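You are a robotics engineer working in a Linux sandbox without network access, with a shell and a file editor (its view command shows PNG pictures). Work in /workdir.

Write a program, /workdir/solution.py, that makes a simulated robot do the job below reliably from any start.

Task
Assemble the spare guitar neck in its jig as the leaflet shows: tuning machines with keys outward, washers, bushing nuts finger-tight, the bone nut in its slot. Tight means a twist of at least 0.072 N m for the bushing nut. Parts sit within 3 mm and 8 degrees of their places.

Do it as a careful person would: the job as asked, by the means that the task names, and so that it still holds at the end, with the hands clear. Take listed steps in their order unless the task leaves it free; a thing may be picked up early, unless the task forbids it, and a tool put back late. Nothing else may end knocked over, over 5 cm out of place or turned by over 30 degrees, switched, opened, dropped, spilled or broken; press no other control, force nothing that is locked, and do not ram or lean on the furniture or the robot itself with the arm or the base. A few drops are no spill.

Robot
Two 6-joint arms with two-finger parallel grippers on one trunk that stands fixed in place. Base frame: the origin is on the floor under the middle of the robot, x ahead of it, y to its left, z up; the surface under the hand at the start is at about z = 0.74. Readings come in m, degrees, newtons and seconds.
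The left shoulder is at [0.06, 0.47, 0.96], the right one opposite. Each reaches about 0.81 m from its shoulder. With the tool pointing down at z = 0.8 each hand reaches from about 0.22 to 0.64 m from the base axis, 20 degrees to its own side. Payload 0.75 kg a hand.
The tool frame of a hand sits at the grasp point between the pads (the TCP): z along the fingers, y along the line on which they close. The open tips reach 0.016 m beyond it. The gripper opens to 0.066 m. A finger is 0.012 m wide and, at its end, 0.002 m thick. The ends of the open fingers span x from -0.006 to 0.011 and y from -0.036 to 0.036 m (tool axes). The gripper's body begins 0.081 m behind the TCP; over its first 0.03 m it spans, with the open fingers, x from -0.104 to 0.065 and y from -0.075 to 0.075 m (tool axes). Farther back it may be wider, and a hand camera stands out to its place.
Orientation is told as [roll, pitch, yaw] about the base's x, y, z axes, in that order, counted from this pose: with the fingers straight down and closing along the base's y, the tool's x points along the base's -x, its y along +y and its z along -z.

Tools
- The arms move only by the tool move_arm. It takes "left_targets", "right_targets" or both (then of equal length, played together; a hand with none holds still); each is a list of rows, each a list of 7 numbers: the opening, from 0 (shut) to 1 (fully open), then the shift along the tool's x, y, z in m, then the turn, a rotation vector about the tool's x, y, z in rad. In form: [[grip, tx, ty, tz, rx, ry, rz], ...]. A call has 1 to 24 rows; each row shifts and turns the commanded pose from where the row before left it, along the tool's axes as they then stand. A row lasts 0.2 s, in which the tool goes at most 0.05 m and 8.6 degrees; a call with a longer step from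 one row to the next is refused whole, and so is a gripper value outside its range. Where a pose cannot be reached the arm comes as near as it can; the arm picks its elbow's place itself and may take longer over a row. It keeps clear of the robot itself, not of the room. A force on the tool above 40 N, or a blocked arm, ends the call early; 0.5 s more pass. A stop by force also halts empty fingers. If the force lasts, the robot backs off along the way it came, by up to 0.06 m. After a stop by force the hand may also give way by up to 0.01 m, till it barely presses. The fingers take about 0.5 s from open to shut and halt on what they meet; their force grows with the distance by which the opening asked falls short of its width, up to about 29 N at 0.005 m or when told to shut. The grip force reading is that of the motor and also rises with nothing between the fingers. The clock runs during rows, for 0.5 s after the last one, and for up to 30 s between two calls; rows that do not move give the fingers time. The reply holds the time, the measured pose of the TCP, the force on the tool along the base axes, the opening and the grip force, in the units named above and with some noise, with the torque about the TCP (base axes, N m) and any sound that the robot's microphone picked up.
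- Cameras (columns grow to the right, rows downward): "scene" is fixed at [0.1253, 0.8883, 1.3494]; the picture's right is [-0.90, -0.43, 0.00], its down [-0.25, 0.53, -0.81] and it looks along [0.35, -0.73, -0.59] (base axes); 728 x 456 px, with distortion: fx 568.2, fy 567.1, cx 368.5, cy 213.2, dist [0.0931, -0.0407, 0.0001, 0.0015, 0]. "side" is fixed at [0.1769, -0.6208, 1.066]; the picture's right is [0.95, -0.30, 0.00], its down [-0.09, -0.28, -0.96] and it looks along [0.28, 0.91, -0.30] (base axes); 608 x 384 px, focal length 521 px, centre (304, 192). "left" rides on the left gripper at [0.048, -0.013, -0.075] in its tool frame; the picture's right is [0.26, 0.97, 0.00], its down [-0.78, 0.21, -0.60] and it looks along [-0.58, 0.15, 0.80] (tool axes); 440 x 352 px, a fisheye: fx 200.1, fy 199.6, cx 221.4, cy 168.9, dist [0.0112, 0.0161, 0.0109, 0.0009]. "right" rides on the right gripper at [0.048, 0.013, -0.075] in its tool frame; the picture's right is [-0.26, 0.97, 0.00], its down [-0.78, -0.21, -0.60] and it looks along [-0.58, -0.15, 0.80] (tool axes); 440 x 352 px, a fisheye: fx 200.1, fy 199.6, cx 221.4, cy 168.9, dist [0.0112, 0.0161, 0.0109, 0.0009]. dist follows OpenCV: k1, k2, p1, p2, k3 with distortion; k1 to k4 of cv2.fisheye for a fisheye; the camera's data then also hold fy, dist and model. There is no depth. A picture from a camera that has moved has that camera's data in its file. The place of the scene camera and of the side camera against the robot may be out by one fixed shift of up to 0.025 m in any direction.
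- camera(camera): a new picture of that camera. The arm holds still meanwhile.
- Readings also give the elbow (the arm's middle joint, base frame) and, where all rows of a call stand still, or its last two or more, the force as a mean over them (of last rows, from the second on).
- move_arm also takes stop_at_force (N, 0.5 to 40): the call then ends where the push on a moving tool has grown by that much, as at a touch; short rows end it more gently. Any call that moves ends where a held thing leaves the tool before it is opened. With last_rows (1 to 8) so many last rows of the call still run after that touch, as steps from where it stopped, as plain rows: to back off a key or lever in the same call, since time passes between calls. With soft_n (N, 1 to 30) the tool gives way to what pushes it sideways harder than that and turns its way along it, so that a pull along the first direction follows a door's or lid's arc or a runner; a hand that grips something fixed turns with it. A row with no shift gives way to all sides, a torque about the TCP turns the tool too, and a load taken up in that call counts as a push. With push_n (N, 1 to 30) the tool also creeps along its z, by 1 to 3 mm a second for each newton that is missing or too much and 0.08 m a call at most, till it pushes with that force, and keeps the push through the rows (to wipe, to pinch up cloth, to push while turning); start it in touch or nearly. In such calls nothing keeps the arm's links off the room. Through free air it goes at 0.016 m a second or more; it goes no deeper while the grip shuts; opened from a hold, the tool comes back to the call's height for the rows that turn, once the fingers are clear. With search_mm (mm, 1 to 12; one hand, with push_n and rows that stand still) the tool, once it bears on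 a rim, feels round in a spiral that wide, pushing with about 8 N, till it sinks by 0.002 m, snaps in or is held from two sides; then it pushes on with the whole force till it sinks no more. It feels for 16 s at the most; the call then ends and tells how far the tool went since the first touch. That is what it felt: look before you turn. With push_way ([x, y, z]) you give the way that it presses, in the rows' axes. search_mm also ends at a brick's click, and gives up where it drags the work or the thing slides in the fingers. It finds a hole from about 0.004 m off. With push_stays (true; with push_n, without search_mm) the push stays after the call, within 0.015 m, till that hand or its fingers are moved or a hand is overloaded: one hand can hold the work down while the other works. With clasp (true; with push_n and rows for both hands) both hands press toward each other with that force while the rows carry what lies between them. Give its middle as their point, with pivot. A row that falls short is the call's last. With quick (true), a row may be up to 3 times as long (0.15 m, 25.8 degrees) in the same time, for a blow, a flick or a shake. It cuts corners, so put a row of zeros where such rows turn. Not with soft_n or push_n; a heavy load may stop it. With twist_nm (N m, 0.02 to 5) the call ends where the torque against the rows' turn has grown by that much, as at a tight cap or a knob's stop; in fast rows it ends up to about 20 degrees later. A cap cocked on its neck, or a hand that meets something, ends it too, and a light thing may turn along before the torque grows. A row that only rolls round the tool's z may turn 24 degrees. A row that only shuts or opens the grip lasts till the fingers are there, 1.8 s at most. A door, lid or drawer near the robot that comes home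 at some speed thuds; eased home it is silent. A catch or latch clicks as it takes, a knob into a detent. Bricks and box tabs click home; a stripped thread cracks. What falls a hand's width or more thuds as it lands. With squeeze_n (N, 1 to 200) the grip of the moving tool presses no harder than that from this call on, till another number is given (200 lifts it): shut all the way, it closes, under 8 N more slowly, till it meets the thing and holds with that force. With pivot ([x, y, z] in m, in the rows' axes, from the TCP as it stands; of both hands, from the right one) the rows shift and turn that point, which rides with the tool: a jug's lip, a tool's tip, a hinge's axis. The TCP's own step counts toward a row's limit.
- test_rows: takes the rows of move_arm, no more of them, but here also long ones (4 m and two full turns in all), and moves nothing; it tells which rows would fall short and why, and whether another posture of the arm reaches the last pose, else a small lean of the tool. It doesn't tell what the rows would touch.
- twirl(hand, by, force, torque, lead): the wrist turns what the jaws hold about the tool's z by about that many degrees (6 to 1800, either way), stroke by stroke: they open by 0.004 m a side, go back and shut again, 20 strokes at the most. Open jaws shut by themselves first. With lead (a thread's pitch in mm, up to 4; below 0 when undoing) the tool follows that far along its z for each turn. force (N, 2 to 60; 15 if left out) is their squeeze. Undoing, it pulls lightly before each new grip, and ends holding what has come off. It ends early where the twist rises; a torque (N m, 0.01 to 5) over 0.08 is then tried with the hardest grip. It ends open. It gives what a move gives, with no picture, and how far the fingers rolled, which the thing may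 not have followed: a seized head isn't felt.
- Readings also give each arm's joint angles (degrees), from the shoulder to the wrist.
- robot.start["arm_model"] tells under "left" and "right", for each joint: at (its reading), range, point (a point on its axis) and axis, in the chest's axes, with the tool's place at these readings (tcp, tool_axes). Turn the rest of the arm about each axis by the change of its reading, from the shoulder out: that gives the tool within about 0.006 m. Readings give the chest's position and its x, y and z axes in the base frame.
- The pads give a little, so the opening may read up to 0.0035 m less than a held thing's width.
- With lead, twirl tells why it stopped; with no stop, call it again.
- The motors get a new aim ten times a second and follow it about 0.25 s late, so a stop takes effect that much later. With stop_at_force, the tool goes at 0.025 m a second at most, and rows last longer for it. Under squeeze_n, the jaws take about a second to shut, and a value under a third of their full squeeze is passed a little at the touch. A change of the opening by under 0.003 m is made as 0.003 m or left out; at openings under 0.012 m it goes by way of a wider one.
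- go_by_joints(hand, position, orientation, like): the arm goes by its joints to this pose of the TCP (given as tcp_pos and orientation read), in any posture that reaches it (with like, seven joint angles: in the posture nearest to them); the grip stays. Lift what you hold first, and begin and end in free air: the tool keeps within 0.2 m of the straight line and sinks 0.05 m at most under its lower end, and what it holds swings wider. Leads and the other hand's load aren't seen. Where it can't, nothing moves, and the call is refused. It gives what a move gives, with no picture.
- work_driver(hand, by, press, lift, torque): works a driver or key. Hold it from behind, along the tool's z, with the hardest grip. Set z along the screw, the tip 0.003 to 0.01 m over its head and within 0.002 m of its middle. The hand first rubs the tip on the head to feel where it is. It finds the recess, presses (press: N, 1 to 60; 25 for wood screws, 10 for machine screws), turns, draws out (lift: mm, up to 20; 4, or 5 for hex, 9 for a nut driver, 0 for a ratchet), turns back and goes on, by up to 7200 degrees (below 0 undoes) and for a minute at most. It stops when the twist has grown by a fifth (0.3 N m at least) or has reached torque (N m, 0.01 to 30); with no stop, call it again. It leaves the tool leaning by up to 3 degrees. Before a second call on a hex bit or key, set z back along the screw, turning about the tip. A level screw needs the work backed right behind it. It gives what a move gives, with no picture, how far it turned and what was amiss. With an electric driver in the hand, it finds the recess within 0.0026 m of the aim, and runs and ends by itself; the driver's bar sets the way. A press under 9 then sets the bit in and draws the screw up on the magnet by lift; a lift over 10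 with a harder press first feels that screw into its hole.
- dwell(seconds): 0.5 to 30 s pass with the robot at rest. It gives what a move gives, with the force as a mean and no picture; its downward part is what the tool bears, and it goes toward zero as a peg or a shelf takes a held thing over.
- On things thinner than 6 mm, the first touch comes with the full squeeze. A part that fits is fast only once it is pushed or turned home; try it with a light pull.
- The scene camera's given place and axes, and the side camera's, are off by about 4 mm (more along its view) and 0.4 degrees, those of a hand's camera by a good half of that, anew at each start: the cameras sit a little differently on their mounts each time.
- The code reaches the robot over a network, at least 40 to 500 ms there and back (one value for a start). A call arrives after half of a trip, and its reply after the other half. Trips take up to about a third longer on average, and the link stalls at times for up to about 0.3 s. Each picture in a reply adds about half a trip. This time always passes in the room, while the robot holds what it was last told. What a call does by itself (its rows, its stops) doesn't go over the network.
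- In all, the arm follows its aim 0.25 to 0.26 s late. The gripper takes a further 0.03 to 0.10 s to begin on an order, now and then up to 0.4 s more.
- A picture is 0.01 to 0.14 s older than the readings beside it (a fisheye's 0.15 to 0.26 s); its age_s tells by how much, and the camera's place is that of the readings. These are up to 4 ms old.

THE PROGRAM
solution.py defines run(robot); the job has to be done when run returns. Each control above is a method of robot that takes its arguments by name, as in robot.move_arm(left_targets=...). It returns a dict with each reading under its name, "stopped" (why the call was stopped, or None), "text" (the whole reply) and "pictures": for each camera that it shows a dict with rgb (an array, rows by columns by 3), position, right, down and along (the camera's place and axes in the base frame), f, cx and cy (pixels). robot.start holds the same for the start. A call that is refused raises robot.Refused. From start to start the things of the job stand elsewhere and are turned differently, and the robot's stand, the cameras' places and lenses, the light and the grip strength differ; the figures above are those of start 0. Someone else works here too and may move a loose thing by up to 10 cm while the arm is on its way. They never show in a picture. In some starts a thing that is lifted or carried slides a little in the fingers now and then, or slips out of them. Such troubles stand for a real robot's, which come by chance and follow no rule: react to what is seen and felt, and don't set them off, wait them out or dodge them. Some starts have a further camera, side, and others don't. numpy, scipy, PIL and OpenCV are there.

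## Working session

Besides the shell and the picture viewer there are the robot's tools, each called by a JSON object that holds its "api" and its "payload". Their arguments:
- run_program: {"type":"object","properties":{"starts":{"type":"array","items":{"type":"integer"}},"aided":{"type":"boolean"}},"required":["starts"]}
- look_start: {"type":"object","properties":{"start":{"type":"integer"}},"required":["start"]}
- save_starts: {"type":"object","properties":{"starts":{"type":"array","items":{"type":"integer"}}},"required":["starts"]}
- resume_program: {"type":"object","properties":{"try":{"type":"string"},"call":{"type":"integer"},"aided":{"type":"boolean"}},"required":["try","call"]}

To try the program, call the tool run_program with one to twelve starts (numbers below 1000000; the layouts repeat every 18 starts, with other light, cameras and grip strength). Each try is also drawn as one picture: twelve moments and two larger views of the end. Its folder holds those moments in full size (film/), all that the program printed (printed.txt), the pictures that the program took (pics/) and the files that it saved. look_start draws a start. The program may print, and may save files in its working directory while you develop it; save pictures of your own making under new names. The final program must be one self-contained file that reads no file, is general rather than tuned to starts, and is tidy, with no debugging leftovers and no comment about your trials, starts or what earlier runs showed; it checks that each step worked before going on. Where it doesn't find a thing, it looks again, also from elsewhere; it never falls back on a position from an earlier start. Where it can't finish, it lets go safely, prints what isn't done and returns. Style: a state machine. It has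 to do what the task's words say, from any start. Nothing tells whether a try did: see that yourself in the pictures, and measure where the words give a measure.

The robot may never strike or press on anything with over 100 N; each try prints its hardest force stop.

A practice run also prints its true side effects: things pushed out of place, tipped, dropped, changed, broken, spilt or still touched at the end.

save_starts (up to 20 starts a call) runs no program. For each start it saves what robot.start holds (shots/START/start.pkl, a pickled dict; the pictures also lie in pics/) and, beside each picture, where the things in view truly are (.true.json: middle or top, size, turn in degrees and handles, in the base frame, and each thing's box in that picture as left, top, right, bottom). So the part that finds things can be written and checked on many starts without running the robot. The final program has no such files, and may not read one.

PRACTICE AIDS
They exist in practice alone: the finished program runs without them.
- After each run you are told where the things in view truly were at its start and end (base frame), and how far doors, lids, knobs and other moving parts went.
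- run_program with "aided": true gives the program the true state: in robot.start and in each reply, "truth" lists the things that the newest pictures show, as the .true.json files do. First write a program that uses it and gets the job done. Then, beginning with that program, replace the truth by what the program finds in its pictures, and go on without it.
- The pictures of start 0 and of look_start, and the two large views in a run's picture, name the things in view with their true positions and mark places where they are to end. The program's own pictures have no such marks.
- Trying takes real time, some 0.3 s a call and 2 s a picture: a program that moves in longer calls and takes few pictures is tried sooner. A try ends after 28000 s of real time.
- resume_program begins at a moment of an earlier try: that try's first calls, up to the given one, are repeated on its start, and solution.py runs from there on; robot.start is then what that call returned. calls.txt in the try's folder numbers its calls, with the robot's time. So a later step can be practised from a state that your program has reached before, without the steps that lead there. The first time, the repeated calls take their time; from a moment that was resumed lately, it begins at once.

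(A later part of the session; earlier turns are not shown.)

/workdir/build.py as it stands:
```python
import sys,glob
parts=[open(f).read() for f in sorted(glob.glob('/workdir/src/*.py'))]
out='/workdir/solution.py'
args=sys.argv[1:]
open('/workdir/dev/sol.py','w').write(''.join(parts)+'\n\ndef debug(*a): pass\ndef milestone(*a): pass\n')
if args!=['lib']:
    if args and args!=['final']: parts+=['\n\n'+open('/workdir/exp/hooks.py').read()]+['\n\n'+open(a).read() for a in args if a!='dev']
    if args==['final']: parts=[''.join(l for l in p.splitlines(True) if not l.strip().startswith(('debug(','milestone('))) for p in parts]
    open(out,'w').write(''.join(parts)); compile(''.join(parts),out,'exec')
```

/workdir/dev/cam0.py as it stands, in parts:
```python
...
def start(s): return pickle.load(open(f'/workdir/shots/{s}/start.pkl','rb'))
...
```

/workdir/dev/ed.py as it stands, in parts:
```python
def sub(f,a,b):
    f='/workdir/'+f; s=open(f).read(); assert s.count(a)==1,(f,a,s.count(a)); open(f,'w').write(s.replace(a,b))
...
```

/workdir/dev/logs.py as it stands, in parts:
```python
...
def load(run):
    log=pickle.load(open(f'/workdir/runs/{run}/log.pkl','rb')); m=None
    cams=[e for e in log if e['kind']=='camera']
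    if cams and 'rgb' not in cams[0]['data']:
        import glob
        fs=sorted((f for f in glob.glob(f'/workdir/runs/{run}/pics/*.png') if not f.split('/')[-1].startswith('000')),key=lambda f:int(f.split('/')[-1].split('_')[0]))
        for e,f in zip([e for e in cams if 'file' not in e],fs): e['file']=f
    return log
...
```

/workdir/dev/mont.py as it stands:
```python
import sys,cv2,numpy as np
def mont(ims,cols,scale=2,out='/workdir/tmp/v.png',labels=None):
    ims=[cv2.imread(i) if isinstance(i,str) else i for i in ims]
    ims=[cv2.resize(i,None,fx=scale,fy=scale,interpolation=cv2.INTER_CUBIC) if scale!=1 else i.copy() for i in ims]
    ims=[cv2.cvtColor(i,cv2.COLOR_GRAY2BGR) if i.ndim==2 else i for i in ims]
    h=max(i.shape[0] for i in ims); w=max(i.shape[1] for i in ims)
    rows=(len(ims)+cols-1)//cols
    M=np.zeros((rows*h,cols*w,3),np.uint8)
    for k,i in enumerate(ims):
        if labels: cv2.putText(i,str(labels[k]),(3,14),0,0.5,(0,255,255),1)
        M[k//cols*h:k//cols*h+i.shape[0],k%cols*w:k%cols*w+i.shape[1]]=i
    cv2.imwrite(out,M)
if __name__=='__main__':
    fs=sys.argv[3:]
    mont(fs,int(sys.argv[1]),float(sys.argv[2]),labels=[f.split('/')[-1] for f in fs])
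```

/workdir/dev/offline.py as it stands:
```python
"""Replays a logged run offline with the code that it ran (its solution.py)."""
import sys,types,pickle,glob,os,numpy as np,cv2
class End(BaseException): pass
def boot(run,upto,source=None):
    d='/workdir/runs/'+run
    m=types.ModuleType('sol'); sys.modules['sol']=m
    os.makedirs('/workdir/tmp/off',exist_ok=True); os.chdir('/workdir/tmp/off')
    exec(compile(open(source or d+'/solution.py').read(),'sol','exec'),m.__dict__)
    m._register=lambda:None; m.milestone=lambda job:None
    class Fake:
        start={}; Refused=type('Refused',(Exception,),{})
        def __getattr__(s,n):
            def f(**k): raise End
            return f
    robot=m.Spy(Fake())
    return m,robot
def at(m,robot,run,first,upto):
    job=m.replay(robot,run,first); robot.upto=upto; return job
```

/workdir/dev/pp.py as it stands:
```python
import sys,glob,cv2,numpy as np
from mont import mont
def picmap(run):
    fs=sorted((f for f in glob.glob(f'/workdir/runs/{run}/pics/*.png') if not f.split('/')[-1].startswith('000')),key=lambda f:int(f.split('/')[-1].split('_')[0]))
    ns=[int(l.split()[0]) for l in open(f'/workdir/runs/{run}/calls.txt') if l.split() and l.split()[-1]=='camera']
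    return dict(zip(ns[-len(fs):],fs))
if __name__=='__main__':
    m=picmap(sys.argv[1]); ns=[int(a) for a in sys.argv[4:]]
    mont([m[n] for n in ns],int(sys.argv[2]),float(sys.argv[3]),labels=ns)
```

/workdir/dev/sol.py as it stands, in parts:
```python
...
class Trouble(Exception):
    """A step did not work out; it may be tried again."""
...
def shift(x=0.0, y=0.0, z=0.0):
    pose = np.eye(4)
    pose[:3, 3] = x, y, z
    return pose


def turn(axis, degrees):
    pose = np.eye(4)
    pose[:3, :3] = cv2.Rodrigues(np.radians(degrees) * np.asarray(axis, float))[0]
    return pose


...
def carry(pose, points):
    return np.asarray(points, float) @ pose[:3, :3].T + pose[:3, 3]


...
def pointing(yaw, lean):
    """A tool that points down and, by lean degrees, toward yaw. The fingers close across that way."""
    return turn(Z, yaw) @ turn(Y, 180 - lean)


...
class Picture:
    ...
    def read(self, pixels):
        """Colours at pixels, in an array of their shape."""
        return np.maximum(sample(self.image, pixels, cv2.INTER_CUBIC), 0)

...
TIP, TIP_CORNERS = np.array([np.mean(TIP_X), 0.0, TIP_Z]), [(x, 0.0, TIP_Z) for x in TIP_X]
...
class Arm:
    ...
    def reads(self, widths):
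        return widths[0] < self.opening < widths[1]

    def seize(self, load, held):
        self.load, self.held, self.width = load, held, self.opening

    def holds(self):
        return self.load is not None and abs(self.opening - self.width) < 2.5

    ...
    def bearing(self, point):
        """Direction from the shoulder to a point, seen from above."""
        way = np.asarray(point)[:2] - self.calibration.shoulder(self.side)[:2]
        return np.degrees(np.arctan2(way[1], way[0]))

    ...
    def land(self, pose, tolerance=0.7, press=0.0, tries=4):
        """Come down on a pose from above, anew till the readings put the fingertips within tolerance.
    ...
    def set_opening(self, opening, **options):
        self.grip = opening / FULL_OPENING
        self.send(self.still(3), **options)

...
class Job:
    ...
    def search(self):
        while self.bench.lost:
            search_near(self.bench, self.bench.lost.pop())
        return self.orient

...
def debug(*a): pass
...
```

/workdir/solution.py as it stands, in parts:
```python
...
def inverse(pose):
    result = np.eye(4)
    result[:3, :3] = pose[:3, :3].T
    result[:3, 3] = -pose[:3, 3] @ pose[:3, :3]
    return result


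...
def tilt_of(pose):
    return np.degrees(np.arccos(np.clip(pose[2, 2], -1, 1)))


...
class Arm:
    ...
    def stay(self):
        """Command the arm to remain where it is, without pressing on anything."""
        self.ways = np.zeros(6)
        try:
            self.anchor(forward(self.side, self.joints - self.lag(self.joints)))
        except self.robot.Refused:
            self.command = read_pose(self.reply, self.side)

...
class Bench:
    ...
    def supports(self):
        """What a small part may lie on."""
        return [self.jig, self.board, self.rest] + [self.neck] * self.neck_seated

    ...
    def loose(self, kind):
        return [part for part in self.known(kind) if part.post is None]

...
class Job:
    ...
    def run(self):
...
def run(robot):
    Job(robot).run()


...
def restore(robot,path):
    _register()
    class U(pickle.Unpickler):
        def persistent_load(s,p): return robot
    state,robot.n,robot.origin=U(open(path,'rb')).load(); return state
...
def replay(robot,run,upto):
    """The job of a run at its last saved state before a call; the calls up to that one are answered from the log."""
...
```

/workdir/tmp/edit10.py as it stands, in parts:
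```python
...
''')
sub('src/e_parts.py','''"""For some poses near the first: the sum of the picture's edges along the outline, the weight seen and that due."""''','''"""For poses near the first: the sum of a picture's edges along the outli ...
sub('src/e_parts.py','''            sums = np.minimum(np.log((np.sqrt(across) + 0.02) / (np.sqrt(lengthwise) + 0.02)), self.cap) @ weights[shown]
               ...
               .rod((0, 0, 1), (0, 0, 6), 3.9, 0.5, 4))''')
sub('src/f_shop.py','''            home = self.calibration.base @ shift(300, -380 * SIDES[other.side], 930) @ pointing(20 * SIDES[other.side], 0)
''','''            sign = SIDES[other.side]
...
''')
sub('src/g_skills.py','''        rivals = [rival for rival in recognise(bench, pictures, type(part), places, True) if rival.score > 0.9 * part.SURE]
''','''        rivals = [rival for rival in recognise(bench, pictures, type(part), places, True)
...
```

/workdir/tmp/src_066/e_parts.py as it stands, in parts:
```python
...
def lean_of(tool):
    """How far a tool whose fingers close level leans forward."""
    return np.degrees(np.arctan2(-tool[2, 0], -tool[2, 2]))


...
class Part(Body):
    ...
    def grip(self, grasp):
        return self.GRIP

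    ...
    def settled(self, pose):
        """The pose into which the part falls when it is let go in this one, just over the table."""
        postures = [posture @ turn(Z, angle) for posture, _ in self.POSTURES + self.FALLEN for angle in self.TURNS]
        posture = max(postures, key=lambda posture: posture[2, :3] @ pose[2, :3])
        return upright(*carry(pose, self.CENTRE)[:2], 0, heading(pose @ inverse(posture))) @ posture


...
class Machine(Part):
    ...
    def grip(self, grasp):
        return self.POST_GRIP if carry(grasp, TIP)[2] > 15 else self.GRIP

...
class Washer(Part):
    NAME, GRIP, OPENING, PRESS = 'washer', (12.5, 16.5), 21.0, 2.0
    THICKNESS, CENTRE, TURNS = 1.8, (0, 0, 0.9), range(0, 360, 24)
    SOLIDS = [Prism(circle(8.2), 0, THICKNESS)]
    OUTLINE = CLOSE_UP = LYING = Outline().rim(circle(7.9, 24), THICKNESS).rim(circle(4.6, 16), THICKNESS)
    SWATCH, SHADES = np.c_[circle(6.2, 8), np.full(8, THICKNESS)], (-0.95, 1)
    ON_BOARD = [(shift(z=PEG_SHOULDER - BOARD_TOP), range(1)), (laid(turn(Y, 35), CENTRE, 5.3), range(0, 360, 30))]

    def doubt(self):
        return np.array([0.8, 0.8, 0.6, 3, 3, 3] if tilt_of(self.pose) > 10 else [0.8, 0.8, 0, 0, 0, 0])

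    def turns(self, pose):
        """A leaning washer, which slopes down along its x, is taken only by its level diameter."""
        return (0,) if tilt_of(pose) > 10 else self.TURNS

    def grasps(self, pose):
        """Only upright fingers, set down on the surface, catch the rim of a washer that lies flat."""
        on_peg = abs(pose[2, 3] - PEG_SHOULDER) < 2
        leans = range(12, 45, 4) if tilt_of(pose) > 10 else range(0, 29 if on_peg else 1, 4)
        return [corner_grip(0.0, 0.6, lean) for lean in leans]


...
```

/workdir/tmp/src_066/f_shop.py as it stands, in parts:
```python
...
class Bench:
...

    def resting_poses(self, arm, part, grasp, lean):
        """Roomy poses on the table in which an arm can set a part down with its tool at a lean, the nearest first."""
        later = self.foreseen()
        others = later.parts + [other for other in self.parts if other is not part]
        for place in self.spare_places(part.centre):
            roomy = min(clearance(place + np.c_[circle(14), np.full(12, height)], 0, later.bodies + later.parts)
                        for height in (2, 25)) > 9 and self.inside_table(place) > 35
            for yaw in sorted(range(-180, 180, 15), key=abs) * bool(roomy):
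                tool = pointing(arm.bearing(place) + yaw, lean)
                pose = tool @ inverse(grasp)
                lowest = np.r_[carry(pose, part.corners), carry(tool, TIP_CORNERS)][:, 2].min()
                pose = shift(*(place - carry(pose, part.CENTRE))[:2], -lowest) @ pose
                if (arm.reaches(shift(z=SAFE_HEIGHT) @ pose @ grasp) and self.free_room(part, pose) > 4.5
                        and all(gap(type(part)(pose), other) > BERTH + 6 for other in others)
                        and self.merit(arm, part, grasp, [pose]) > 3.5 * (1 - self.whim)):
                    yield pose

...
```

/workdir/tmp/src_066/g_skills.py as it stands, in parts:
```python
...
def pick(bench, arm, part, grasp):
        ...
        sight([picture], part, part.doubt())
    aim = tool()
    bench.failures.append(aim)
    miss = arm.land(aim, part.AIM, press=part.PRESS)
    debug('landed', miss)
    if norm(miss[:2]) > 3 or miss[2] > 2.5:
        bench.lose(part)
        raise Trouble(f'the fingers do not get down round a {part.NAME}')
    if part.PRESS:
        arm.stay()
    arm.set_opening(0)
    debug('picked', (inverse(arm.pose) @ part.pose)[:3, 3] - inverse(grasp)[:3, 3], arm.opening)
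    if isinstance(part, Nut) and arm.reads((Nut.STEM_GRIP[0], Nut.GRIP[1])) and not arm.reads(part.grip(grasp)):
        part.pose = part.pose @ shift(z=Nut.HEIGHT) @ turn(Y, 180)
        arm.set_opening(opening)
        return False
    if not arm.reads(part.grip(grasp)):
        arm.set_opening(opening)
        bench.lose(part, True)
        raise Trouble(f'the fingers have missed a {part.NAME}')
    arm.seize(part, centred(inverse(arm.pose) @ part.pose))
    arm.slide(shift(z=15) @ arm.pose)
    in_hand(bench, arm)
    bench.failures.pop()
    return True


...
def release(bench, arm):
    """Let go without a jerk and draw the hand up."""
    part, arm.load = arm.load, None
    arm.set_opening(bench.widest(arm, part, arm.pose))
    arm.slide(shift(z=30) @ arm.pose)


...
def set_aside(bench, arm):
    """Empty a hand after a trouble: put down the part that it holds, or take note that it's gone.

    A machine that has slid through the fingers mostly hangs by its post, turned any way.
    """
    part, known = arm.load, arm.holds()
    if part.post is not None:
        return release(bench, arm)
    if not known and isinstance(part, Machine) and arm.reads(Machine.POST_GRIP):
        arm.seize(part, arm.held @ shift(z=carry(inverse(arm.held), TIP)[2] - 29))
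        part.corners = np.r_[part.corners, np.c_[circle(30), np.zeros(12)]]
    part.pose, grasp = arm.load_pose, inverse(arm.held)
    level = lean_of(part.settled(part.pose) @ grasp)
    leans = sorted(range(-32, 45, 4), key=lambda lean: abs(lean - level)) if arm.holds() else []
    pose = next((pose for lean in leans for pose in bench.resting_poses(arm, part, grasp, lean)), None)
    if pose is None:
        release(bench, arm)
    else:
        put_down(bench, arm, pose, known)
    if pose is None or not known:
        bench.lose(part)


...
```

```bash
cd /workdir && cat > tmp/edit1.py <<'E'
from ed import sub
sub('src/e_parts.py',"    NAME, GRIP, OPENING, PRESS = 'washer', (12.5, 16.5), 21.0, 2.0","    NAME, GRIP, FACE_GRIP, OPENING, PRESS = 'washer', (12.5, 16.5), (0.4, 2.5), 21.0, 2.0")
sub('src/f_shop.py',"def resting_poses(self, arm, part, grasp, lean):","def resting_poses(self, arm, part, grasp, lean, slant=0):")
sub('src/f_shop.py','''        """Roomy poses on the table in which an arm can set a part down with its tool at a lean, the nearest first."""''',
'''        """Roomy poses on the table, the nearest first, in which an arm can set a part down with its tool at a lean and
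        at a slant to the side."""''')
sub('src/f_shop.py',"                tool = pointing(arm.bearing(place) + yaw, lean)\n","                tool = pointing(arm.bearing(place) + yaw, lean) @ turn(X, slant)\n")
sub('src/g_skills.py','''    if not arm.reads(part.grip(grasp)):
        arm.set_opening(opening)
        bench.lose''','''    if isinstance(part, Washer) and arm.reads(Washer.FACE_GRIP):
        arm.load = part
        raise Trouble('a washer has tipped up between the fingers')
    if not arm.reads(part.grip(grasp)):
        arm.set_opening(opening)
        bench.lose''')
sub('src/g_skills.py','''turned any way.
    """
    part, known = arm.load, arm.holds()
    if part.post is not None:
        return release(bench, arm)
    if not known and''','''turned any way. A washer that has tipped up
    between them is put down aslant, so that it falls flat.
    """
    part, on_edge = arm.load, isinstance(arm.load, Washer) and arm.reads(Washer.FACE_GRIP)
    known = arm.holds() and not on_edge
    if part.post is not None:
        return release(bench, arm)
    if on_edge:
        arm.seize(part, shift(*TIP) @ turn(X, 90))
    elif not known and''')
sub('src/g_skills.py',"    level = lean_of(part.settled(part.pose) @ grasp)\n","    level, slant = (0, 25) if on_edge else (lean_of(part.settled(part.pose) @ grasp), 0)\n")
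sub('src/g_skills.py',"bench.resting_poses(arm, part, grasp, lean)), None)","bench.resting_poses(arm, part, grasp, lean, slant)), None)")
E
dev/py tmp/edit1.py && sed -n '/^def set_aside/,/^def drag/p' src/g_skills.py && python3 build.py lib && cat exp/cap.py && ls exp | tail -20 && cat > tmp/st.py <<'E'
import pickle,glob,re,numpy as np
from logs import *
from collections import Counter
cnt=Counter()
for d in sorted(glob.glob('/workdir/runs/06[26]_start*')):
    log=pickle.load(open(d+'/log.pkl','rb')); by={e['n']:e for e in log if 'n' in e}
    for e in by.values():
        s=e.get('side')
        if e['kind']=='move_arm' and s and e['args'].get(s+'_targets',[[1]])[-1][0]==0 and e['reply'][s+'_gripper_width']<0.004: cnt[round(1000*e['reply'][s+'_gripper_width'],1)]+=1
    f=None
    for l in open(d+'/debug.txt'):
        if ' fetch ' in l: f=l if re.search(r'washer \[.*\] 3\d ',l) else None
        if f and ' landed ' in l: land=l
        if f and ' picked ' in l:
            n=int(l.split()[0]); t=[carry(by[k]['pose'],TIP) for k in (n-2,n-1,n)]
            print(d[-12:],land.strip(),'corner %.1f'%carry(by[n-2]['pose'],TIP_CORNERS)[:,2].min(),'stay',(t[1]-t[0]).round(1),'shut',(t[2]-t[1]).round(1),l.split()[-1]); f=None
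print(sorted(cnt.items()))
E
time dev/py tmp/st.py
```

```text
def set_aside(bench, arm):
    """Empty a hand after a trouble: put down the part that it holds, or take note that it's gone.

    A machine that has slid through the fingers mostly hangs by its post, turned any way. A washer that has tipped up
    between them is put down aslant, so that it falls flat.
    """
    part, on_edge = arm.load, isinstance(arm.load, Washer) and arm.reads(Washer.FACE_GRIP)
    known = arm.holds() and not on_edge
    if part.post is not None:
        return release(bench, arm)
    if on_edge:
        arm.seize(part, shift(*TIP) @ turn(X, 90))
    elif not known and isinstance(part, Machine) and arm.reads(Machine.POST_GRIP):
        arm.seize(part, arm.held @ shift(z=carry(inverse(arm.held), TIP)[2] - 29))
        part.corners = np.r_[part.corners, np.c_[circle(30), np.zeros(12)]]
    part.pose, grasp = arm.load_pose, inverse(arm.held)
    level, slant = (0, 25) if on_edge else (lean_of(part.settled(part.pose) @ grasp), 0)
    leans = sorted(range(-32, 45, 4), key=lambda lean: abs(lean - level)) if arm.holds() else []
    pose = next((pose for lean in leans for pose in bench.resting_poses(arm, part, grasp, lean, slant)), None)
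    if pose is None:
        release(bench, arm)
    else:
        put_down(bench, arm, pose, known)
    if pose is None or not known:
        bench.lose(part)


def drag(bench, washer, arm, tool, way):
import time as _time
_t0=_time.time()
def STOP(job):
    if _time.time()-_t0>130*60: print('wall clock cap'); return True
notight.py
res.py
s1.py
slip1.py
t1.py
u1.py
u2.py
u3.py
u4.py
u5.py
u6.py
u7.py
u8.py
u9.py
v1.py
w1.py
w2.py
w3.py
which.py
wk.py
062_start364 596 landed [-0.3 -0.  -2.1] corner 9.1 stay [ 0.6 -0.4 -0.1] shut [-1.1  1.7  0.1] 14.2
062_start364 629 landed [ 0.2 -0.  -1.8] corner 9.3 stay [-0.4 -0.4  0.1] shut [ 0.3 -0.   0.1] 14.2
062_start373 776 landed [ 0.1 -0.6 -2.1] corner 9.3 stay [0.7 0.3 1.3] shut [-0.8 -0.1  0.4] 14.1
062_start374 545 landed [-0.4 -0.3 -3. ] corner 9.5 stay [ 0.6 -0.1 -0.2] shut [ 0.3 -0.1 -0.3] 14.1
062_start376 877 landed [ 0.3 -0.2 -1.9] corner 8.7 stay [0.2 0.2 0.3] shut [ 0.  -0.   0.1] 14.6
062_start377 457 landed [ 0.4  0.2 -1.7] corner 9.6 stay [ 0.8 -1.   3.7] shut [ 0.2 -0.2 -4.4] 0.0
066_start381 605 landed [ 0.3 -0.3 -0.3] corner 9.5 stay [-0.1 -0.5  0.4] shut [ 0.8  1.5 -0.1] 14.3
066_start385 505 landed [-0.6 -0.4 -1.8] corner 9.0 stay [-0.6  0.6  0.3] shut [ 0.6 -0.6 -0. ] 14.2
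066_start390 524 landed [ 0.3 -0.9 -1.2] corner 10.4 stay [0.4 0.8 0. ] shut [-0.7 -0.2 -0. ] 14.3
066_start391 653 landed [ 0.7 -0.1 -1.3] corner 9.9 stay [0.4 0.9 0.7] shut [-0.1 -0.2 -0.2] 13.9
066_start393 677 landed [-0.1 -0.6 -2. ] corner 9.1 stay [0.7 0.5 0. ] shut [ 0.2 -0.1 -0.3] 14.7
066_start394 768 landed [ 0.4 -0.3 -0.8] corner 8.8 stay [1.2 0.6 0.7] shut [1.5 3.4 3.4] 0.9
[(0.0, 18), (0.9, 1), (1.1, 2)]
real	0m3.758s
user	0m3.594s
sys	0m0.218s
```

```bash
cd /workdir && cat > tmp/st.py <<'E'
import pickle,glob,re,numpy as np
from logs import *
for d in sorted(glob.glob('/workdir/runs/06[26]_start*')):
    log=pickle.load(open(d+'/log.pkl','rb')); by={e['n']:e for e in log if 'n' in e}
    L=open(d+'/debug.txt').read().split('\n')[:-1]
    for e in by.values():
        s=e.get('side')
        if e['kind']=='move_arm' and s and e['args'].get(s+'_targets',[[1]])[-1][0]==0 and 0<e['reply'][s+'_gripper_width']<0.004:
            print('THIN',d[-12:],e['n'],e['reply'][s+'_gripper_width'],[l[:110] for l in L if e['n']-6<=int(l.split()[0])<=e['n']+25 and ('TROUBLE' in l or 'found' in l or 'picked' in l)])
    f=None
    for l in L:
        if ' fetch ' in l: f=l if re.search(r'washer \[.* 16\. *\] ',l) else None
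        if f and ' landed ' in l: land=l
        if f and ' picked ' in l:
            n=int(l.split()[0]); t=[carry(by[k]['pose'],TIP) for k in (n-2,n-1,n)]
            print(d[-8:],land.strip(),'stay',(t[1]-t[0]).round(1),'shut',(t[2]-t[1]).round(1),l.split()[-1]); f=None
E
dev/py tmp/st.py; cat exp/res.py; cat exp/w3.py
```

```text
start364 657 landed [ 0.3 -0.2 -2. ] stay [0.4 0.9 0.5] shut [-0.   0.1 -0.2] 14.2
start364 688 landed [ 0.7  0.2 -1.9] stay [-0.9  1.   0. ] shut [ 1.5 -1.3  0.2] 0.0
start366 449 landed [-0.6 -0.2 -2.2] stay [ 0.3 -0.4  0.4] shut [-0.  -0.   0.1] 14.1
start366 478 landed [ 0.7  0.2 -3. ] stay [0.1 0.5 1.2] shut [-0.1 -0.1  0.3] 14.2
start366 500 landed [-0.1 -0.7 -2.7] stay [-0.5 -0.6  0. ] shut [1.  0.5 0.7] 14.2
start368 709 landed [ 0.5 -0.2 -2.4] stay [0.9 1.2 0.6] shut [-0.5 -0.3  0.1] 14.4
THIN 062_start369 849 0.0011 ['848 picked [-0.1 -0.1 -1.8] 14.1', "850 TROUBLE washers Trouble('the fingers have lost a washer')", '859 found washer [-111.5   89.6    7.7] 0 128', '871 picked [ 0.   0.1 -0.8] 14.3']
THIN 062_start369 852 0.0011 ['848 picked [-0.1 -0.1 -1.8] 14.1', "850 TROUBLE washers Trouble('the fingers have lost a washer')", '859 found washer [-111.5   89.6    7.7] 0 128', '871 picked [ 0.   0.1 -0.8] 14.3']
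start369 817 landed [ 0.1 -0.4 -1.5] stay [ 0.4 -0.3  0.1] shut [0.2 0.1 0.2] 14.1
start369 846 landed [ 0.7 -0.6 -2.1] stay [-0.7 -1.1 -0. ] shut [0.2 2.1 0.4] 14.1
start369 869 landed [ 0.4  0.3 -1.1] stay [-0.3 -0.2  0.1] shut [0.  0.1 0.2] 14.3
start371 502 landed [ 0.3 -0.7 -1.4] stay [ 0.4  0.2 -0. ] shut [-0.8 -0.8  0.3] 14.5
start371 532 landed [ 0.1 -0.  -2.2] stay [ 0.1 -0.4 -0.2] shut [-0.9  0.3  0.2] 14.5
start373 682 landed [-0.7  0.  -1.6] stay [-0.8  0.2 -0.1] shut [ 1.   0.4 -0.4] 14.4
start373 732 landed [-0.6  0.1 -2.2] stay [-0.1 -0.2  0.1] shut [ 0.1 -0.   0.1] 14.4
start373 754 landed [ 0.3 -0.2 -1.9] stay [1.  0.3 0.2] shut [-0.8  0.9 -0.2] 14.1
start376 802 landed [-0.5  0.5 -2.5] stay [ 0.1 -0.2  0.1] shut [ 0.8  0.8 -0.1] 14.6
start377 485 landed [-0.5 -0.2 -1.8] stay [-0.3 -1.  -0.4] shut [0.9 0.9 0.9] 13.9
start377 519 landed [-0.7  0.4 -1.7] stay [-0.6  0.1  0. ] shut [ 1.6 -0.   0.4] 14.4
start377 578 landed [-0.6 -0.2 -2.6] stay [ 0.8 -0.2  0.3] shut [-0.5 -0.5  0.1] 14.4
start377 601 landed [ 0.1 -0.7 -1.5] stay [0.3 0.4 0.4] shut [-0.3 -0.4  0.1] 14.4
start378 688 landed [ 0.2 -0.3 -0.2] stay [ 0.2 -0.   0.1] shut [0.  0.1 0.2] 14.3
start378 716 landed [ 0.1  0.1 -2.1] stay [-0.7 -0.6 -0. ] shut [0.4 0.5 0.2] 14.3
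start378 774 landed [-0.1  0.2 -2.2] stay [0.7 1.3 1. ] shut [ 0.2 -0.5 -0.1] 14.3
start381 577 landed [-0.3  1.  -2.3] stay [ 0.5 -0.3  0.2] shut [-0.1 -0.2  0.3] 13.9
start381 628 landed [-0.1 -0.7 -2.3] stay [1.3 1.4 1.2] shut [-0.8 -0.7  0. ] 14.3
start381 726 landed [ 0.3 -0.1 -3.1] stay [1.4 1.5 0.7] shut [-1.2 -0.7 -0.2] 14.1
start385 528 landed [-0.7 -0.4 -1.5] stay [-0.9 -1.1 -0.6] shut [0.7 0.5 0.1] 14.4
start386 712 landed [ 0.3  0.2 -2.2] stay [-0.5 -0.7  0.1] shut [-0.1  0.8  0.1] 14.3
start390 547 landed [-0.4 -0.  -2.2] stay [-0.4 -1.3 -0.2] shut [-0.4  0.7  0.1] 14.3
start391 531 landed [ 0.5  0.2 -2. ] stay [-0.3 -0.4  0. ] shut [0.6 1.  0.1] 14.3
start391 585 landed [-0.2 -0.4 -2. ] stay [-0.   0.1  0. ] shut [0.  0.  0.1] 14.3
start391 631 landed [ 0.2  0.1 -1.5] stay [0.4 1.1 0.5] shut [-0.1 -1.  -0. ] 14.3
start393 651 landed [-0.4 -0.4 -3.6] stay [-0.5  0.1  1.4] shut [ 0.8 -0.2  0.2] 14.4
THIN 066_start394 770 0.0009 ['770 picked [ 1.6 -4.3  3.5] 0.9', "771 TROUBLE washers Trouble('the fingers have missed a washer')"]
start394 744 landed [-0.3  0.2 -1.8] stay [-0.4 -0.5  0.1] shut [0.1 0.8 0.1] 14.4
def experiment(robot):
    job=restore(robot,open('/workdir/tmp/resume_path').read().strip()); job.run()
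def bench_boot(robot):
    b=Bench(robot); cal=b.calibration; b.neck.pose=shift(115.9,0,22); b.board.pose=shift(-134.1,35); b.rest.pose=shift(115.9,0,0)
    p=Picture(robot.start['pictures']['scene']); p.pose=cal.base@p.pose
    sc,T=search_body(p,b.jig,np.arange(-180,180,4),(100,900,-500,700)); sc,T=search_body(p,b.jig,heading(T)+np.arange(-3,3.1,.5),(100,900,-500,700))
    cal.set_origin(T); cal.loosen(b.board,[3,3,.01,.01,.01,.3]); cal.loosen(b.neck,[3,3,.01,.01,.01,.3])
    for a in b.arms: a.anchor(a.command)
    return b
def experiment(robot):
    W=[Washer(T) for T,t in true_washers(robot) if t<5 and T[2,3]<10]
    b=bench_boot(robot); cal=b.calibration; b.parts+=W
    L,R=b.arms; park(L); first_look(R,b.bodies,0)
    for x,y,yaw,lean in [(-160,-10,0,-10),(-10,-90,60,10),(-110,-60,90,0)]:
        R.travel(view(R,x,y,yaw,lean)); p=look(R,b.bodies); R.views.append((p,R.opening))
    cal.absorb_fingers('right',R.views); del R.views
    arm=R; W=[w for w in W if b.best_turn(arm,w,corner_grip(0,.6,0),w.pose)[0]>2.5]
    variants=[(l,p,o) for l in(0,6,12) for p in(2.5,9,18) for o in(200,6)]
    rnd=np.random.default_rng(int(abs(robot.start['right_tcp_pos'][0])*1e5)); rnd.shuffle(variants)
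    for k,(lean,press,sq) in enumerate(variants):
        w=W[k%len(W)]; g=corner_grip(0,.6,lean); TAG[0]='t%d'%k
        try:
            m,w.pose=b.best_turn(arm,w,g,w.pose)
            arm.travel(shift(z=22)@w.pose@g,w.OPENING); sight([b.look(arm)],w,(3,3,0,0,0,0)); sight([b.look(arm)],w,(.5,.5,0,0,0,0))
            miss=arm.land(w.pose@g,.8,press=2.5)
            if press>3: arm.sink(shift(z=-press)@w.pose@g,4)
            a=(inverse(w.pose)@arm.pose@inverse(g)); arm.set_opening(0,squeeze_n=sq); arm.set_opening(0); c=(inverse(w.pose)@arm.pose@inverse(g))[:3,3]; w1=arm.opening
            at=arm.pose; b.look(arm)
            arm.slide(shift(z=8)@arm.pose); arm.set_opening(0,squeeze_n=200); w2=arm.opening
            debug('T',lean,press,sq,'m',round(m,1),a[:3,3],'roll',round(np.degrees(a[2,1]),1),c,round(w1,1),round(w2,1))
            if w2>5: arm.glide(at)
            arm.set_opening(w.OPENING); arm.slide(shift(z=20)@arm.pose)
        except Trouble as e: debug('T',lean,press,sq,e); arm.set_opening(w.OPENING); arm.slide(shift(z=20)@arm.pose)
```

```bash
cd /workdir && cat > tmp/edit2.py <<'E'
from ed import sub
sub('src/g_skills.py',"    if part.PRESS:\n        arm.stay()\n","    if carry(aim, TIP)[2] - part.PRESS < surface(part.centre, bench.supports()):\n        arm.stay()\n")
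E
dev/py tmp/edit2.py && cat > exp/x1.py <<'E'
import time as _time
_t0=_time.time()
def STOP(job):
    return _time.time()-_t0>5*60 or job.state==job.nuts
def experiment(robot):
    global surface
    if robot.start['clock']>1300:
        job=replay(robot,'066_start394',770); real=surface; import sys
        def surface(points,bodies):
            return 99.0 if robot.n<770 and sys._getframe(1).f_code.co_name=='pick' else real(points,bodies)
    else: job=restore(robot,'/workdir/runs/062_start377/state_447.pkl')
    job.run()
E
python3 build.py exp/x1.py && ls runs/066_start394/state_758.pkl runs/062_start377/state_447.pkl && grep "^447 " runs/062_start377/debug.txt | cut -c1-100; cat > tmp/o.py <<'E'
import offline,traceback,os
m,robot=offline.boot('066_start394',0,'/workdir/solution.py')
robot.start={'clock':1415}
try: m.experiment(robot)
except offline.End: print('end at',robot.n,traceback.format_exc().split('\n')[-12:-4])
job=m.replay(robot,'066_start394',770); b=job.bench; w=[p for p in b.loose(m.Washer) if m.tilt_of(p.pose)>20][0]
held=m.shift(*m.TIP)@m.turn(m.X,90); p=next(b.resting_poses(b.right,w,m.inverse(held),0,25)); print(p.round(2), (p@m.inverse(held)).round(2))
E
rm -f tmp/off/debug.txt; time dev/py tmp/o.py; cat tmp/off/debug.txt
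```

```text
runs/062_start377/state_447.pkl
runs/066_start394/state_758.pkl
447 neck heights [0.3 0.6]
447 == state (13, 'washers', 0) t=804
447 fetch washer [-103.8   32.8   12.3] 35 (23.0, 40.0) left -11 None
In state washers: a washer has tipped up between the fingers
end at 770 ['  File "sol", line 3038, in experiment', '  File "sol", line 2810, in run', '  File "sol", line 2890, in recover', '  File "sol", line 2907, in free_hands', '  File "sol", line 2953, in _send2', '  File "sol", line 935, in send', '  File "sol", line 2935, in call', '  File "/workdir/dev/offline.py", line 13, in f']
[[ -0.79   0.26   0.56 -66.51]
 [ -0.62  -0.33  -0.71 -75.36]
 [ -0.    -0.91   0.42   7.43]
 [  0.     0.     0.     1.  ]] [[ -0.79  -0.56   0.26 -67.97]
 [ -0.62   0.71  -0.33 -68.01]
 [ -0.    -0.42  -0.91  21.75]
 [  0.     0.     0.     1.  ]]
0 fetch washer [-103.3   -5.1   12.3] 35 (-23.0, 0.0) right -15 None
760 sight washer [-0.9  0.1 -0.6  5.   4.5 -0.5] 1.29
762 sight washer [ 0.1  0.  -0.   0.3 -2.1  3.4] 1.13
768 landed [ 0.4 -0.3 -0.8]
770 picked [ 1.6 -4.3  3.5] 0.9
770 TROUBLE washers Trouble('a washer has tipped up between the fingers')
real	0m1.438s
user	0m1.399s
sys	0m0.198s
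```

{"api": "resume_program", "payload": {"try": "066_start394", "call": 770}}

```text
start 394: the program ran to its end; ended at 1415 s after 0 calls; force stops 0; side effects: nk washer4 is still touched; picture: runs/067_start394/film.png
truly, at the start (base frame, m): guitar neck middle [0.583, 0.115, 0.775], turned -90.0 degrees; tuning machine middle [0.326, 0.403, 0.76], turned -12.0 degrees; washer middle [0.335, 0.013, 0.749], turned -100.0 degrees; tuning machine middle [0.337, 0.337, 0.76], turned -141.0 degrees; washer middle [0.333, -0.022, 0.749], turned -91.0 degrees; tuning machine middle [0.341, 0.28, 0.76], turned -81.0 degrees; washer middle [0.321, -0.079, 0.749], turned -101.0 degrees; tuning machine middle [0.321, 0.218, 0.76], turned -111.0 degrees; washer middle [0.353, -0.093, 0.757], turned -90.0 degrees; tuning machine middle [0.4, 0.366, 0.76], turned 122.0 degrees; washer middle [0.364, -0.13, 0.753], turned -96.0 degrees; tuning machine middle [0.372, 0.14, 0.76], turned -118.0 degrees; washer middle [0.323, -0.169, 0.749], turned -96.0 degrees; bone nut middle [0.333, -0.203, 0.76], turned -90.0 degrees; bushing nut middle [0.347, 0.048, 0.754], turned -90.0 degrees; bushing nut middle [0.412, -0.075, 0.746], turned -26.0 degrees
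truly, at the end (base frame, m): guitar neck middle [0.467, 0.115, 0.783], turned -90.0 degrees; tuning machine middle [0.504, -0.085, 0.78], turned -90.0 degrees; washer middle [0.49, -0.124, 0.786], turned -86.0 degrees; tuning machine middle [0.504, -0.165, 0.78], turned -91.0 degrees; washer middle [0.49, -0.084, 0.786], turned -73.0 degrees; tuning machine middle [0.43, -0.085, 0.78], turned 90.0 degrees; washer middle [0.321, -0.079, 0.749], turned -106.0 degrees; tuning machine middle [0.43, -0.125, 0.78], turned 89.0 degrees; washer middle [0.444, -0.086, 0.786], turned -93.0 degrees; tuning machine middle [0.504, -0.125, 0.78], turned -90.0 degrees; washer middle [0.365, -0.126, 0.756], turned -26.0 degrees; tuning machine middle [0.43, -0.165, 0.78], turned 90.0 degrees; washer middle [0.489, -0.163, 0.786], turned -36.0 degrees; bone nut middle [0.333, -0.203, 0.76], turned -90.0 degrees; bushing nut middle [0.347, 0.048, 0.754], turned -90.0 degrees; bushing nut middle [0.403, 0.014, 0.746], turned -85.0 degrees
In state washers: a washer has tipped up between the fingers
Not done: a washer is not on its post
Not done: a washer is not on its post
Not done: a bushing nut is not tight
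Not done: a bushing nut is not tight
Not done: a bushing nut is not tight
Not done: a bushing nut is not tight
Not done: a bushing nut is not tight
Not done: a bushing nut is not tight
Not done: a bone nut is not in its slot
```

{"api": "resume_program", "payload": {"try": "062_start377", "call": 447}}

```text
start 377: the program ran to its end; ended at 821 s after 13 calls; force stops 0; side effects: none; picture: runs/068_start377/film.png
truly, at the start (base frame, m): guitar neck middle [0.633, 0.215, 0.775], turned -90.0 degrees; tuning machine middle [0.354, 0.45, 0.76], turned -47.0 degrees; washer middle [0.403, 0.115, 0.757], turned -90.0 degrees; tuning machine middle [0.449, 0.155, 0.76], turned -39.0 degrees; washer middle [0.403, 0.079, 0.757], turned -90.0 degrees; tuning machine middle [0.344, 0.541, 0.76], turned 23.0 degrees; washer middle [0.403, 0.043, 0.757], turned -90.0 degrees; tuning machine middle [0.41, 0.257, 0.76], turned 107.0 degrees; washer middle [0.414, 0.008, 0.753], turned -87.0 degrees; tuning machine middle [0.395, 0.354, 0.76], turned -49.0 degrees; washer middle [0.367, -0.031, 0.754], turned -95.0 degrees; tuning machine middle [0.45, 0.41, 0.76], turned 7.0 degrees; washer middle [0.403, -0.065, 0.757], turned -90.0 degrees; bone nut middle [0.383, -0.103, 0.76], turned -90.0 degrees; bushing nut middle [0.451, 0.058, 0.746], turned 52.0 degrees; bushing nut middle [0.59, 0.139, 0.746], turned -137.0 degrees
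truly, at the end (base frame, m): guitar neck middle [0.517, 0.214, 0.783], turned -90.0 degrees; tuning machine middle [0.48, -0.025, 0.78], turned 90.0 degrees; washer middle [0.403, 0.115, 0.757], turned -90.0 degrees; tuning machine middle [0.554, -0.025, 0.78], turned -90.0 degrees; washer middle [0.403, 0.079, 0.757], turned -90.0 degrees; tuning machine middle [0.554, -0.065, 0.78], turned -90.0 degrees; washer middle [0.403, 0.043, 0.757], turned -90.0 degrees; tuning machine middle [0.554, 0.015, 0.78], turned -90.0 degrees; washer middle [0.432, -0.022, 0.741], turned 179.0 degrees; tuning machine middle [0.48, 0.015, 0.78], turned 90.0 degrees; washer middle [0.367, -0.031, 0.754], turned -95.0 degrees; tuning machine middle [0.48, -0.065, 0.78], turned 90.0 degrees; washer middle [0.403, -0.065, 0.757], turned -90.0 degrees; bone nut middle [0.383, -0.103, 0.76], turned -90.0 degrees; bushing nut middle [0.451, 0.058, 0.746], turned 52.0 degrees; bushing nut middle [0.453, 0.089, 0.746], turned -180.0 degrees
In state washers: stopped in row 9 (left hand): the held thing left the tool; the commanded pose is now the measured one
Not done: a washer is not on its post
Not done: a washer is not on its post
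Not done: a washer is not on its post
Not done: a washer is not on its post
Not done: a washer is not on its post
Not done: a washer is not on its post
Not done: a bushing nut is not tight
Not done: a bushing nut is not tight
Not done: a bushing nut is not tight
Not done: a bushing nut is not tight
Not done: a bushing nut is not tight
Not done: a bushing nut is not tight
Not done: a bone nut is not in its slot
```

```bash
cd /workdir && cat runs/068_start377/debug.txt | cut -c1-140; grep -c "left the tool" runs/062_start377/debug.txt; sed -i 's/    global surface/    global surface,_t0\n    _t0=_time.time()/; s/5\*60/4*60/' exp/x1.py && python3 build.py exp/x1.py
```

```text
0 fetch washer [-103.8   32.8   12.3] 35 (23.0, 40.0) left -11 None
449 sight washer [-0.6  0.1 -0.2  6.2  1.2  0.5] 1.7
451 sight washer [ 0.2 -0.2  0.2  0.7  0.9 -2.2] 1.67
455 landed [ 0.1  0.6 -2. ]
456 picked [ 0.5 -0.1 -2.3] 14.4
458 in hand [ 0.1  0.1  0.1 -0.  -0.   0. ] 87 89
460 TROUBLE washers Stopped('stopped in row 9 (left hand): the held thing left the tool; the commanded pose is now the measured one')
460 == state (13, 'recover', 1) t=821
0
```

{"api": "resume_program", "payload": {"try": "066_start394", "call": 770}}

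```text
start 394: the program ran to its end; ended at 1502 s after 63 calls; force stops 0; side effects: none; picture: runs/069_start394/film.png
truly, at the start (base frame, m): guitar neck middle [0.583, 0.115, 0.775], turned -90.0 degrees; tuning machine middle [0.326, 0.403, 0.76], turned -12.0 degrees; washer middle [0.335, 0.013, 0.749], turned -100.0 degrees; tuning machine middle [0.337, 0.337, 0.76], turned -141.0 degrees; washer middle [0.333, -0.022, 0.749], turned -91.0 degrees; tuning machine middle [0.341, 0.28, 0.76], turned -81.0 degrees; washer middle [0.321, -0.079, 0.749], turned -101.0 degrees; tuning machine middle [0.321, 0.218, 0.76], turned -111.0 degrees; washer middle [0.353, -0.093, 0.757], turned -90.0 degrees; tuning machine middle [0.4, 0.366, 0.76], turned 122.0 degrees; washer middle [0.364, -0.13, 0.753], turned -96.0 degrees; tuning machine middle [0.372, 0.14, 0.76], turned -118.0 degrees; washer middle [0.323, -0.169, 0.749], turned -96.0 degrees; bone nut middle [0.333, -0.203, 0.76], turned -90.0 degrees; bushing nut middle [0.347, 0.048, 0.754], turned -90.0 degrees; bushing nut middle [0.412, -0.075, 0.746], turned -26.0 degrees
truly, at the end (base frame, m): guitar neck middle [0.467, 0.115, 0.783], turned -90.0 degrees; tuning machine middle [0.504, -0.085, 0.78], turned -90.0 degrees; washer middle [0.49, -0.124, 0.786], turned -86.0 degrees; tuning machine middle [0.504, -0.165, 0.78], turned -91.0 degrees; washer middle [0.49, -0.084, 0.786], turned -73.0 degrees; tuning machine middle [0.43, -0.085, 0.78], turned 90.0 degrees; washer middle [0.443, -0.124, 0.786], turned -88.0 degrees; tuning machine middle [0.43, -0.125, 0.78], turned 89.0 degrees; washer middle [0.444, -0.086, 0.786], turned -93.0 degrees; tuning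 machine middle [0.504, -0.125, 0.78], turned -90.0 degrees; washer middle [0.444, -0.164, 0.786], turned 136.0 degrees; tuning machine middle [0.43, -0.165, 0.78], turned 90.0 degrees; washer middle [0.489, -0.163, 0.786], turned -36.0 degrees; bone nut middle [0.333, -0.203, 0.76], turned -90.0 degrees; bushing nut middle [0.347, 0.048, 0.754], turned -90.0 degrees; bushing nut middle [0.403, 0.014, 0.746], turned -85.0 degrees
In state washers: a washer has tipped up between the fingers
Not done: a bushing nut is not tight
Not done: a bushing nut is not tight
Not done: a bushing nut is not tight
Not done: a bushing nut is not tight
Not done: a bushing nut is not tight
Not done: a bushing nut is not tight
Not done: a bone nut is not in its slot
```

{"api": "resume_program", "payload": {"try": "062_start377", "call": 447}}

```text
start 377: the program ran to its end; ended at 1055 s after 199 calls; force stops 0; side effects: none; picture: runs/070_start377/film.png
truly, at the start (base frame, m): guitar neck middle [0.633, 0.215, 0.775], turned -90.0 degrees; tuning machine middle [0.354, 0.45, 0.76], turned -47.0 degrees; washer middle [0.403, 0.115, 0.757], turned -90.0 degrees; tuning machine middle [0.449, 0.155, 0.76], turned -39.0 degrees; washer middle [0.403, 0.079, 0.757], turned -90.0 degrees; tuning machine middle [0.344, 0.541, 0.76], turned 23.0 degrees; washer middle [0.403, 0.043, 0.757], turned -90.0 degrees; tuning machine middle [0.41, 0.257, 0.76], turned 107.0 degrees; washer middle [0.414, 0.008, 0.753], turned -87.0 degrees; tuning machine middle [0.395, 0.354, 0.76], turned -49.0 degrees; washer middle [0.367, -0.031, 0.754], turned -95.0 degrees; tuning machine middle [0.45, 0.41, 0.76], turned 7.0 degrees; washer middle [0.403, -0.065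, 0.757], turned -90.0 degrees; bone nut middle [0.383, -0.103, 0.76], turned -90.0 degrees; bushing nut middle [0.451, 0.058, 0.746], turned 52.0 degrees; bushing nut middle [0.59, 0.139, 0.746], turned -137.0 degrees
truly, at the end (base frame, m): guitar neck middle [0.517, 0.215, 0.783], turned -90.0 degrees; tuning machine middle [0.48, -0.025, 0.78], turned 90.0 degrees; washer middle [0.494, 0.016, 0.786], turned -89.0 degrees; tuning machine middle [0.554, -0.025, 0.78], turned -90.0 degrees; washer middle [0.54, 0.016, 0.786], turned -158.0 degrees; tuning machine middle [0.554, -0.065, 0.78], turned -90.0 degrees; washer middle [0.539, -0.025, 0.786], turned -71.0 degrees; tuning machine middle [0.554, 0.015, 0.78], turned -90.0 degrees; washer middle [0.54, -0.065, 0.786], turned 163.0 degrees; tuning machine middle [0.48, 0.015, 0.78], turned 90.0 degrees; washer middle [0.493, -0.064, 0.786], turned -27.0 degrees; tuning machine middle [0.48, -0.065, 0.78], turned 90.0 degrees; washer middle [0.494, -0.025, 0.786], turned -92.0 degrees; bone nut middle [0.383, -0.103, 0.76], turned -90.0 degrees; bushing nut middle [0.451, 0.058, 0.746], turned 52.0 degrees; bushing nut middle [0.453, 0.089, 0.746], turned -180.0 degrees
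In state washers: stopped in row 8 (left hand): the held thing left the tool; the commanded pose is now the measured one
In state washers: a washer is not where it was
Not done: a bushing nut is not tight
Not done: a bushing nut is not tight
Not done: a bushing nut is not tight
Not done: a bushing nut is not tight
Not done: a bushing nut is not tight
Not done: a bushing nut is not tight
Not done: a bone nut is not in its slot
```

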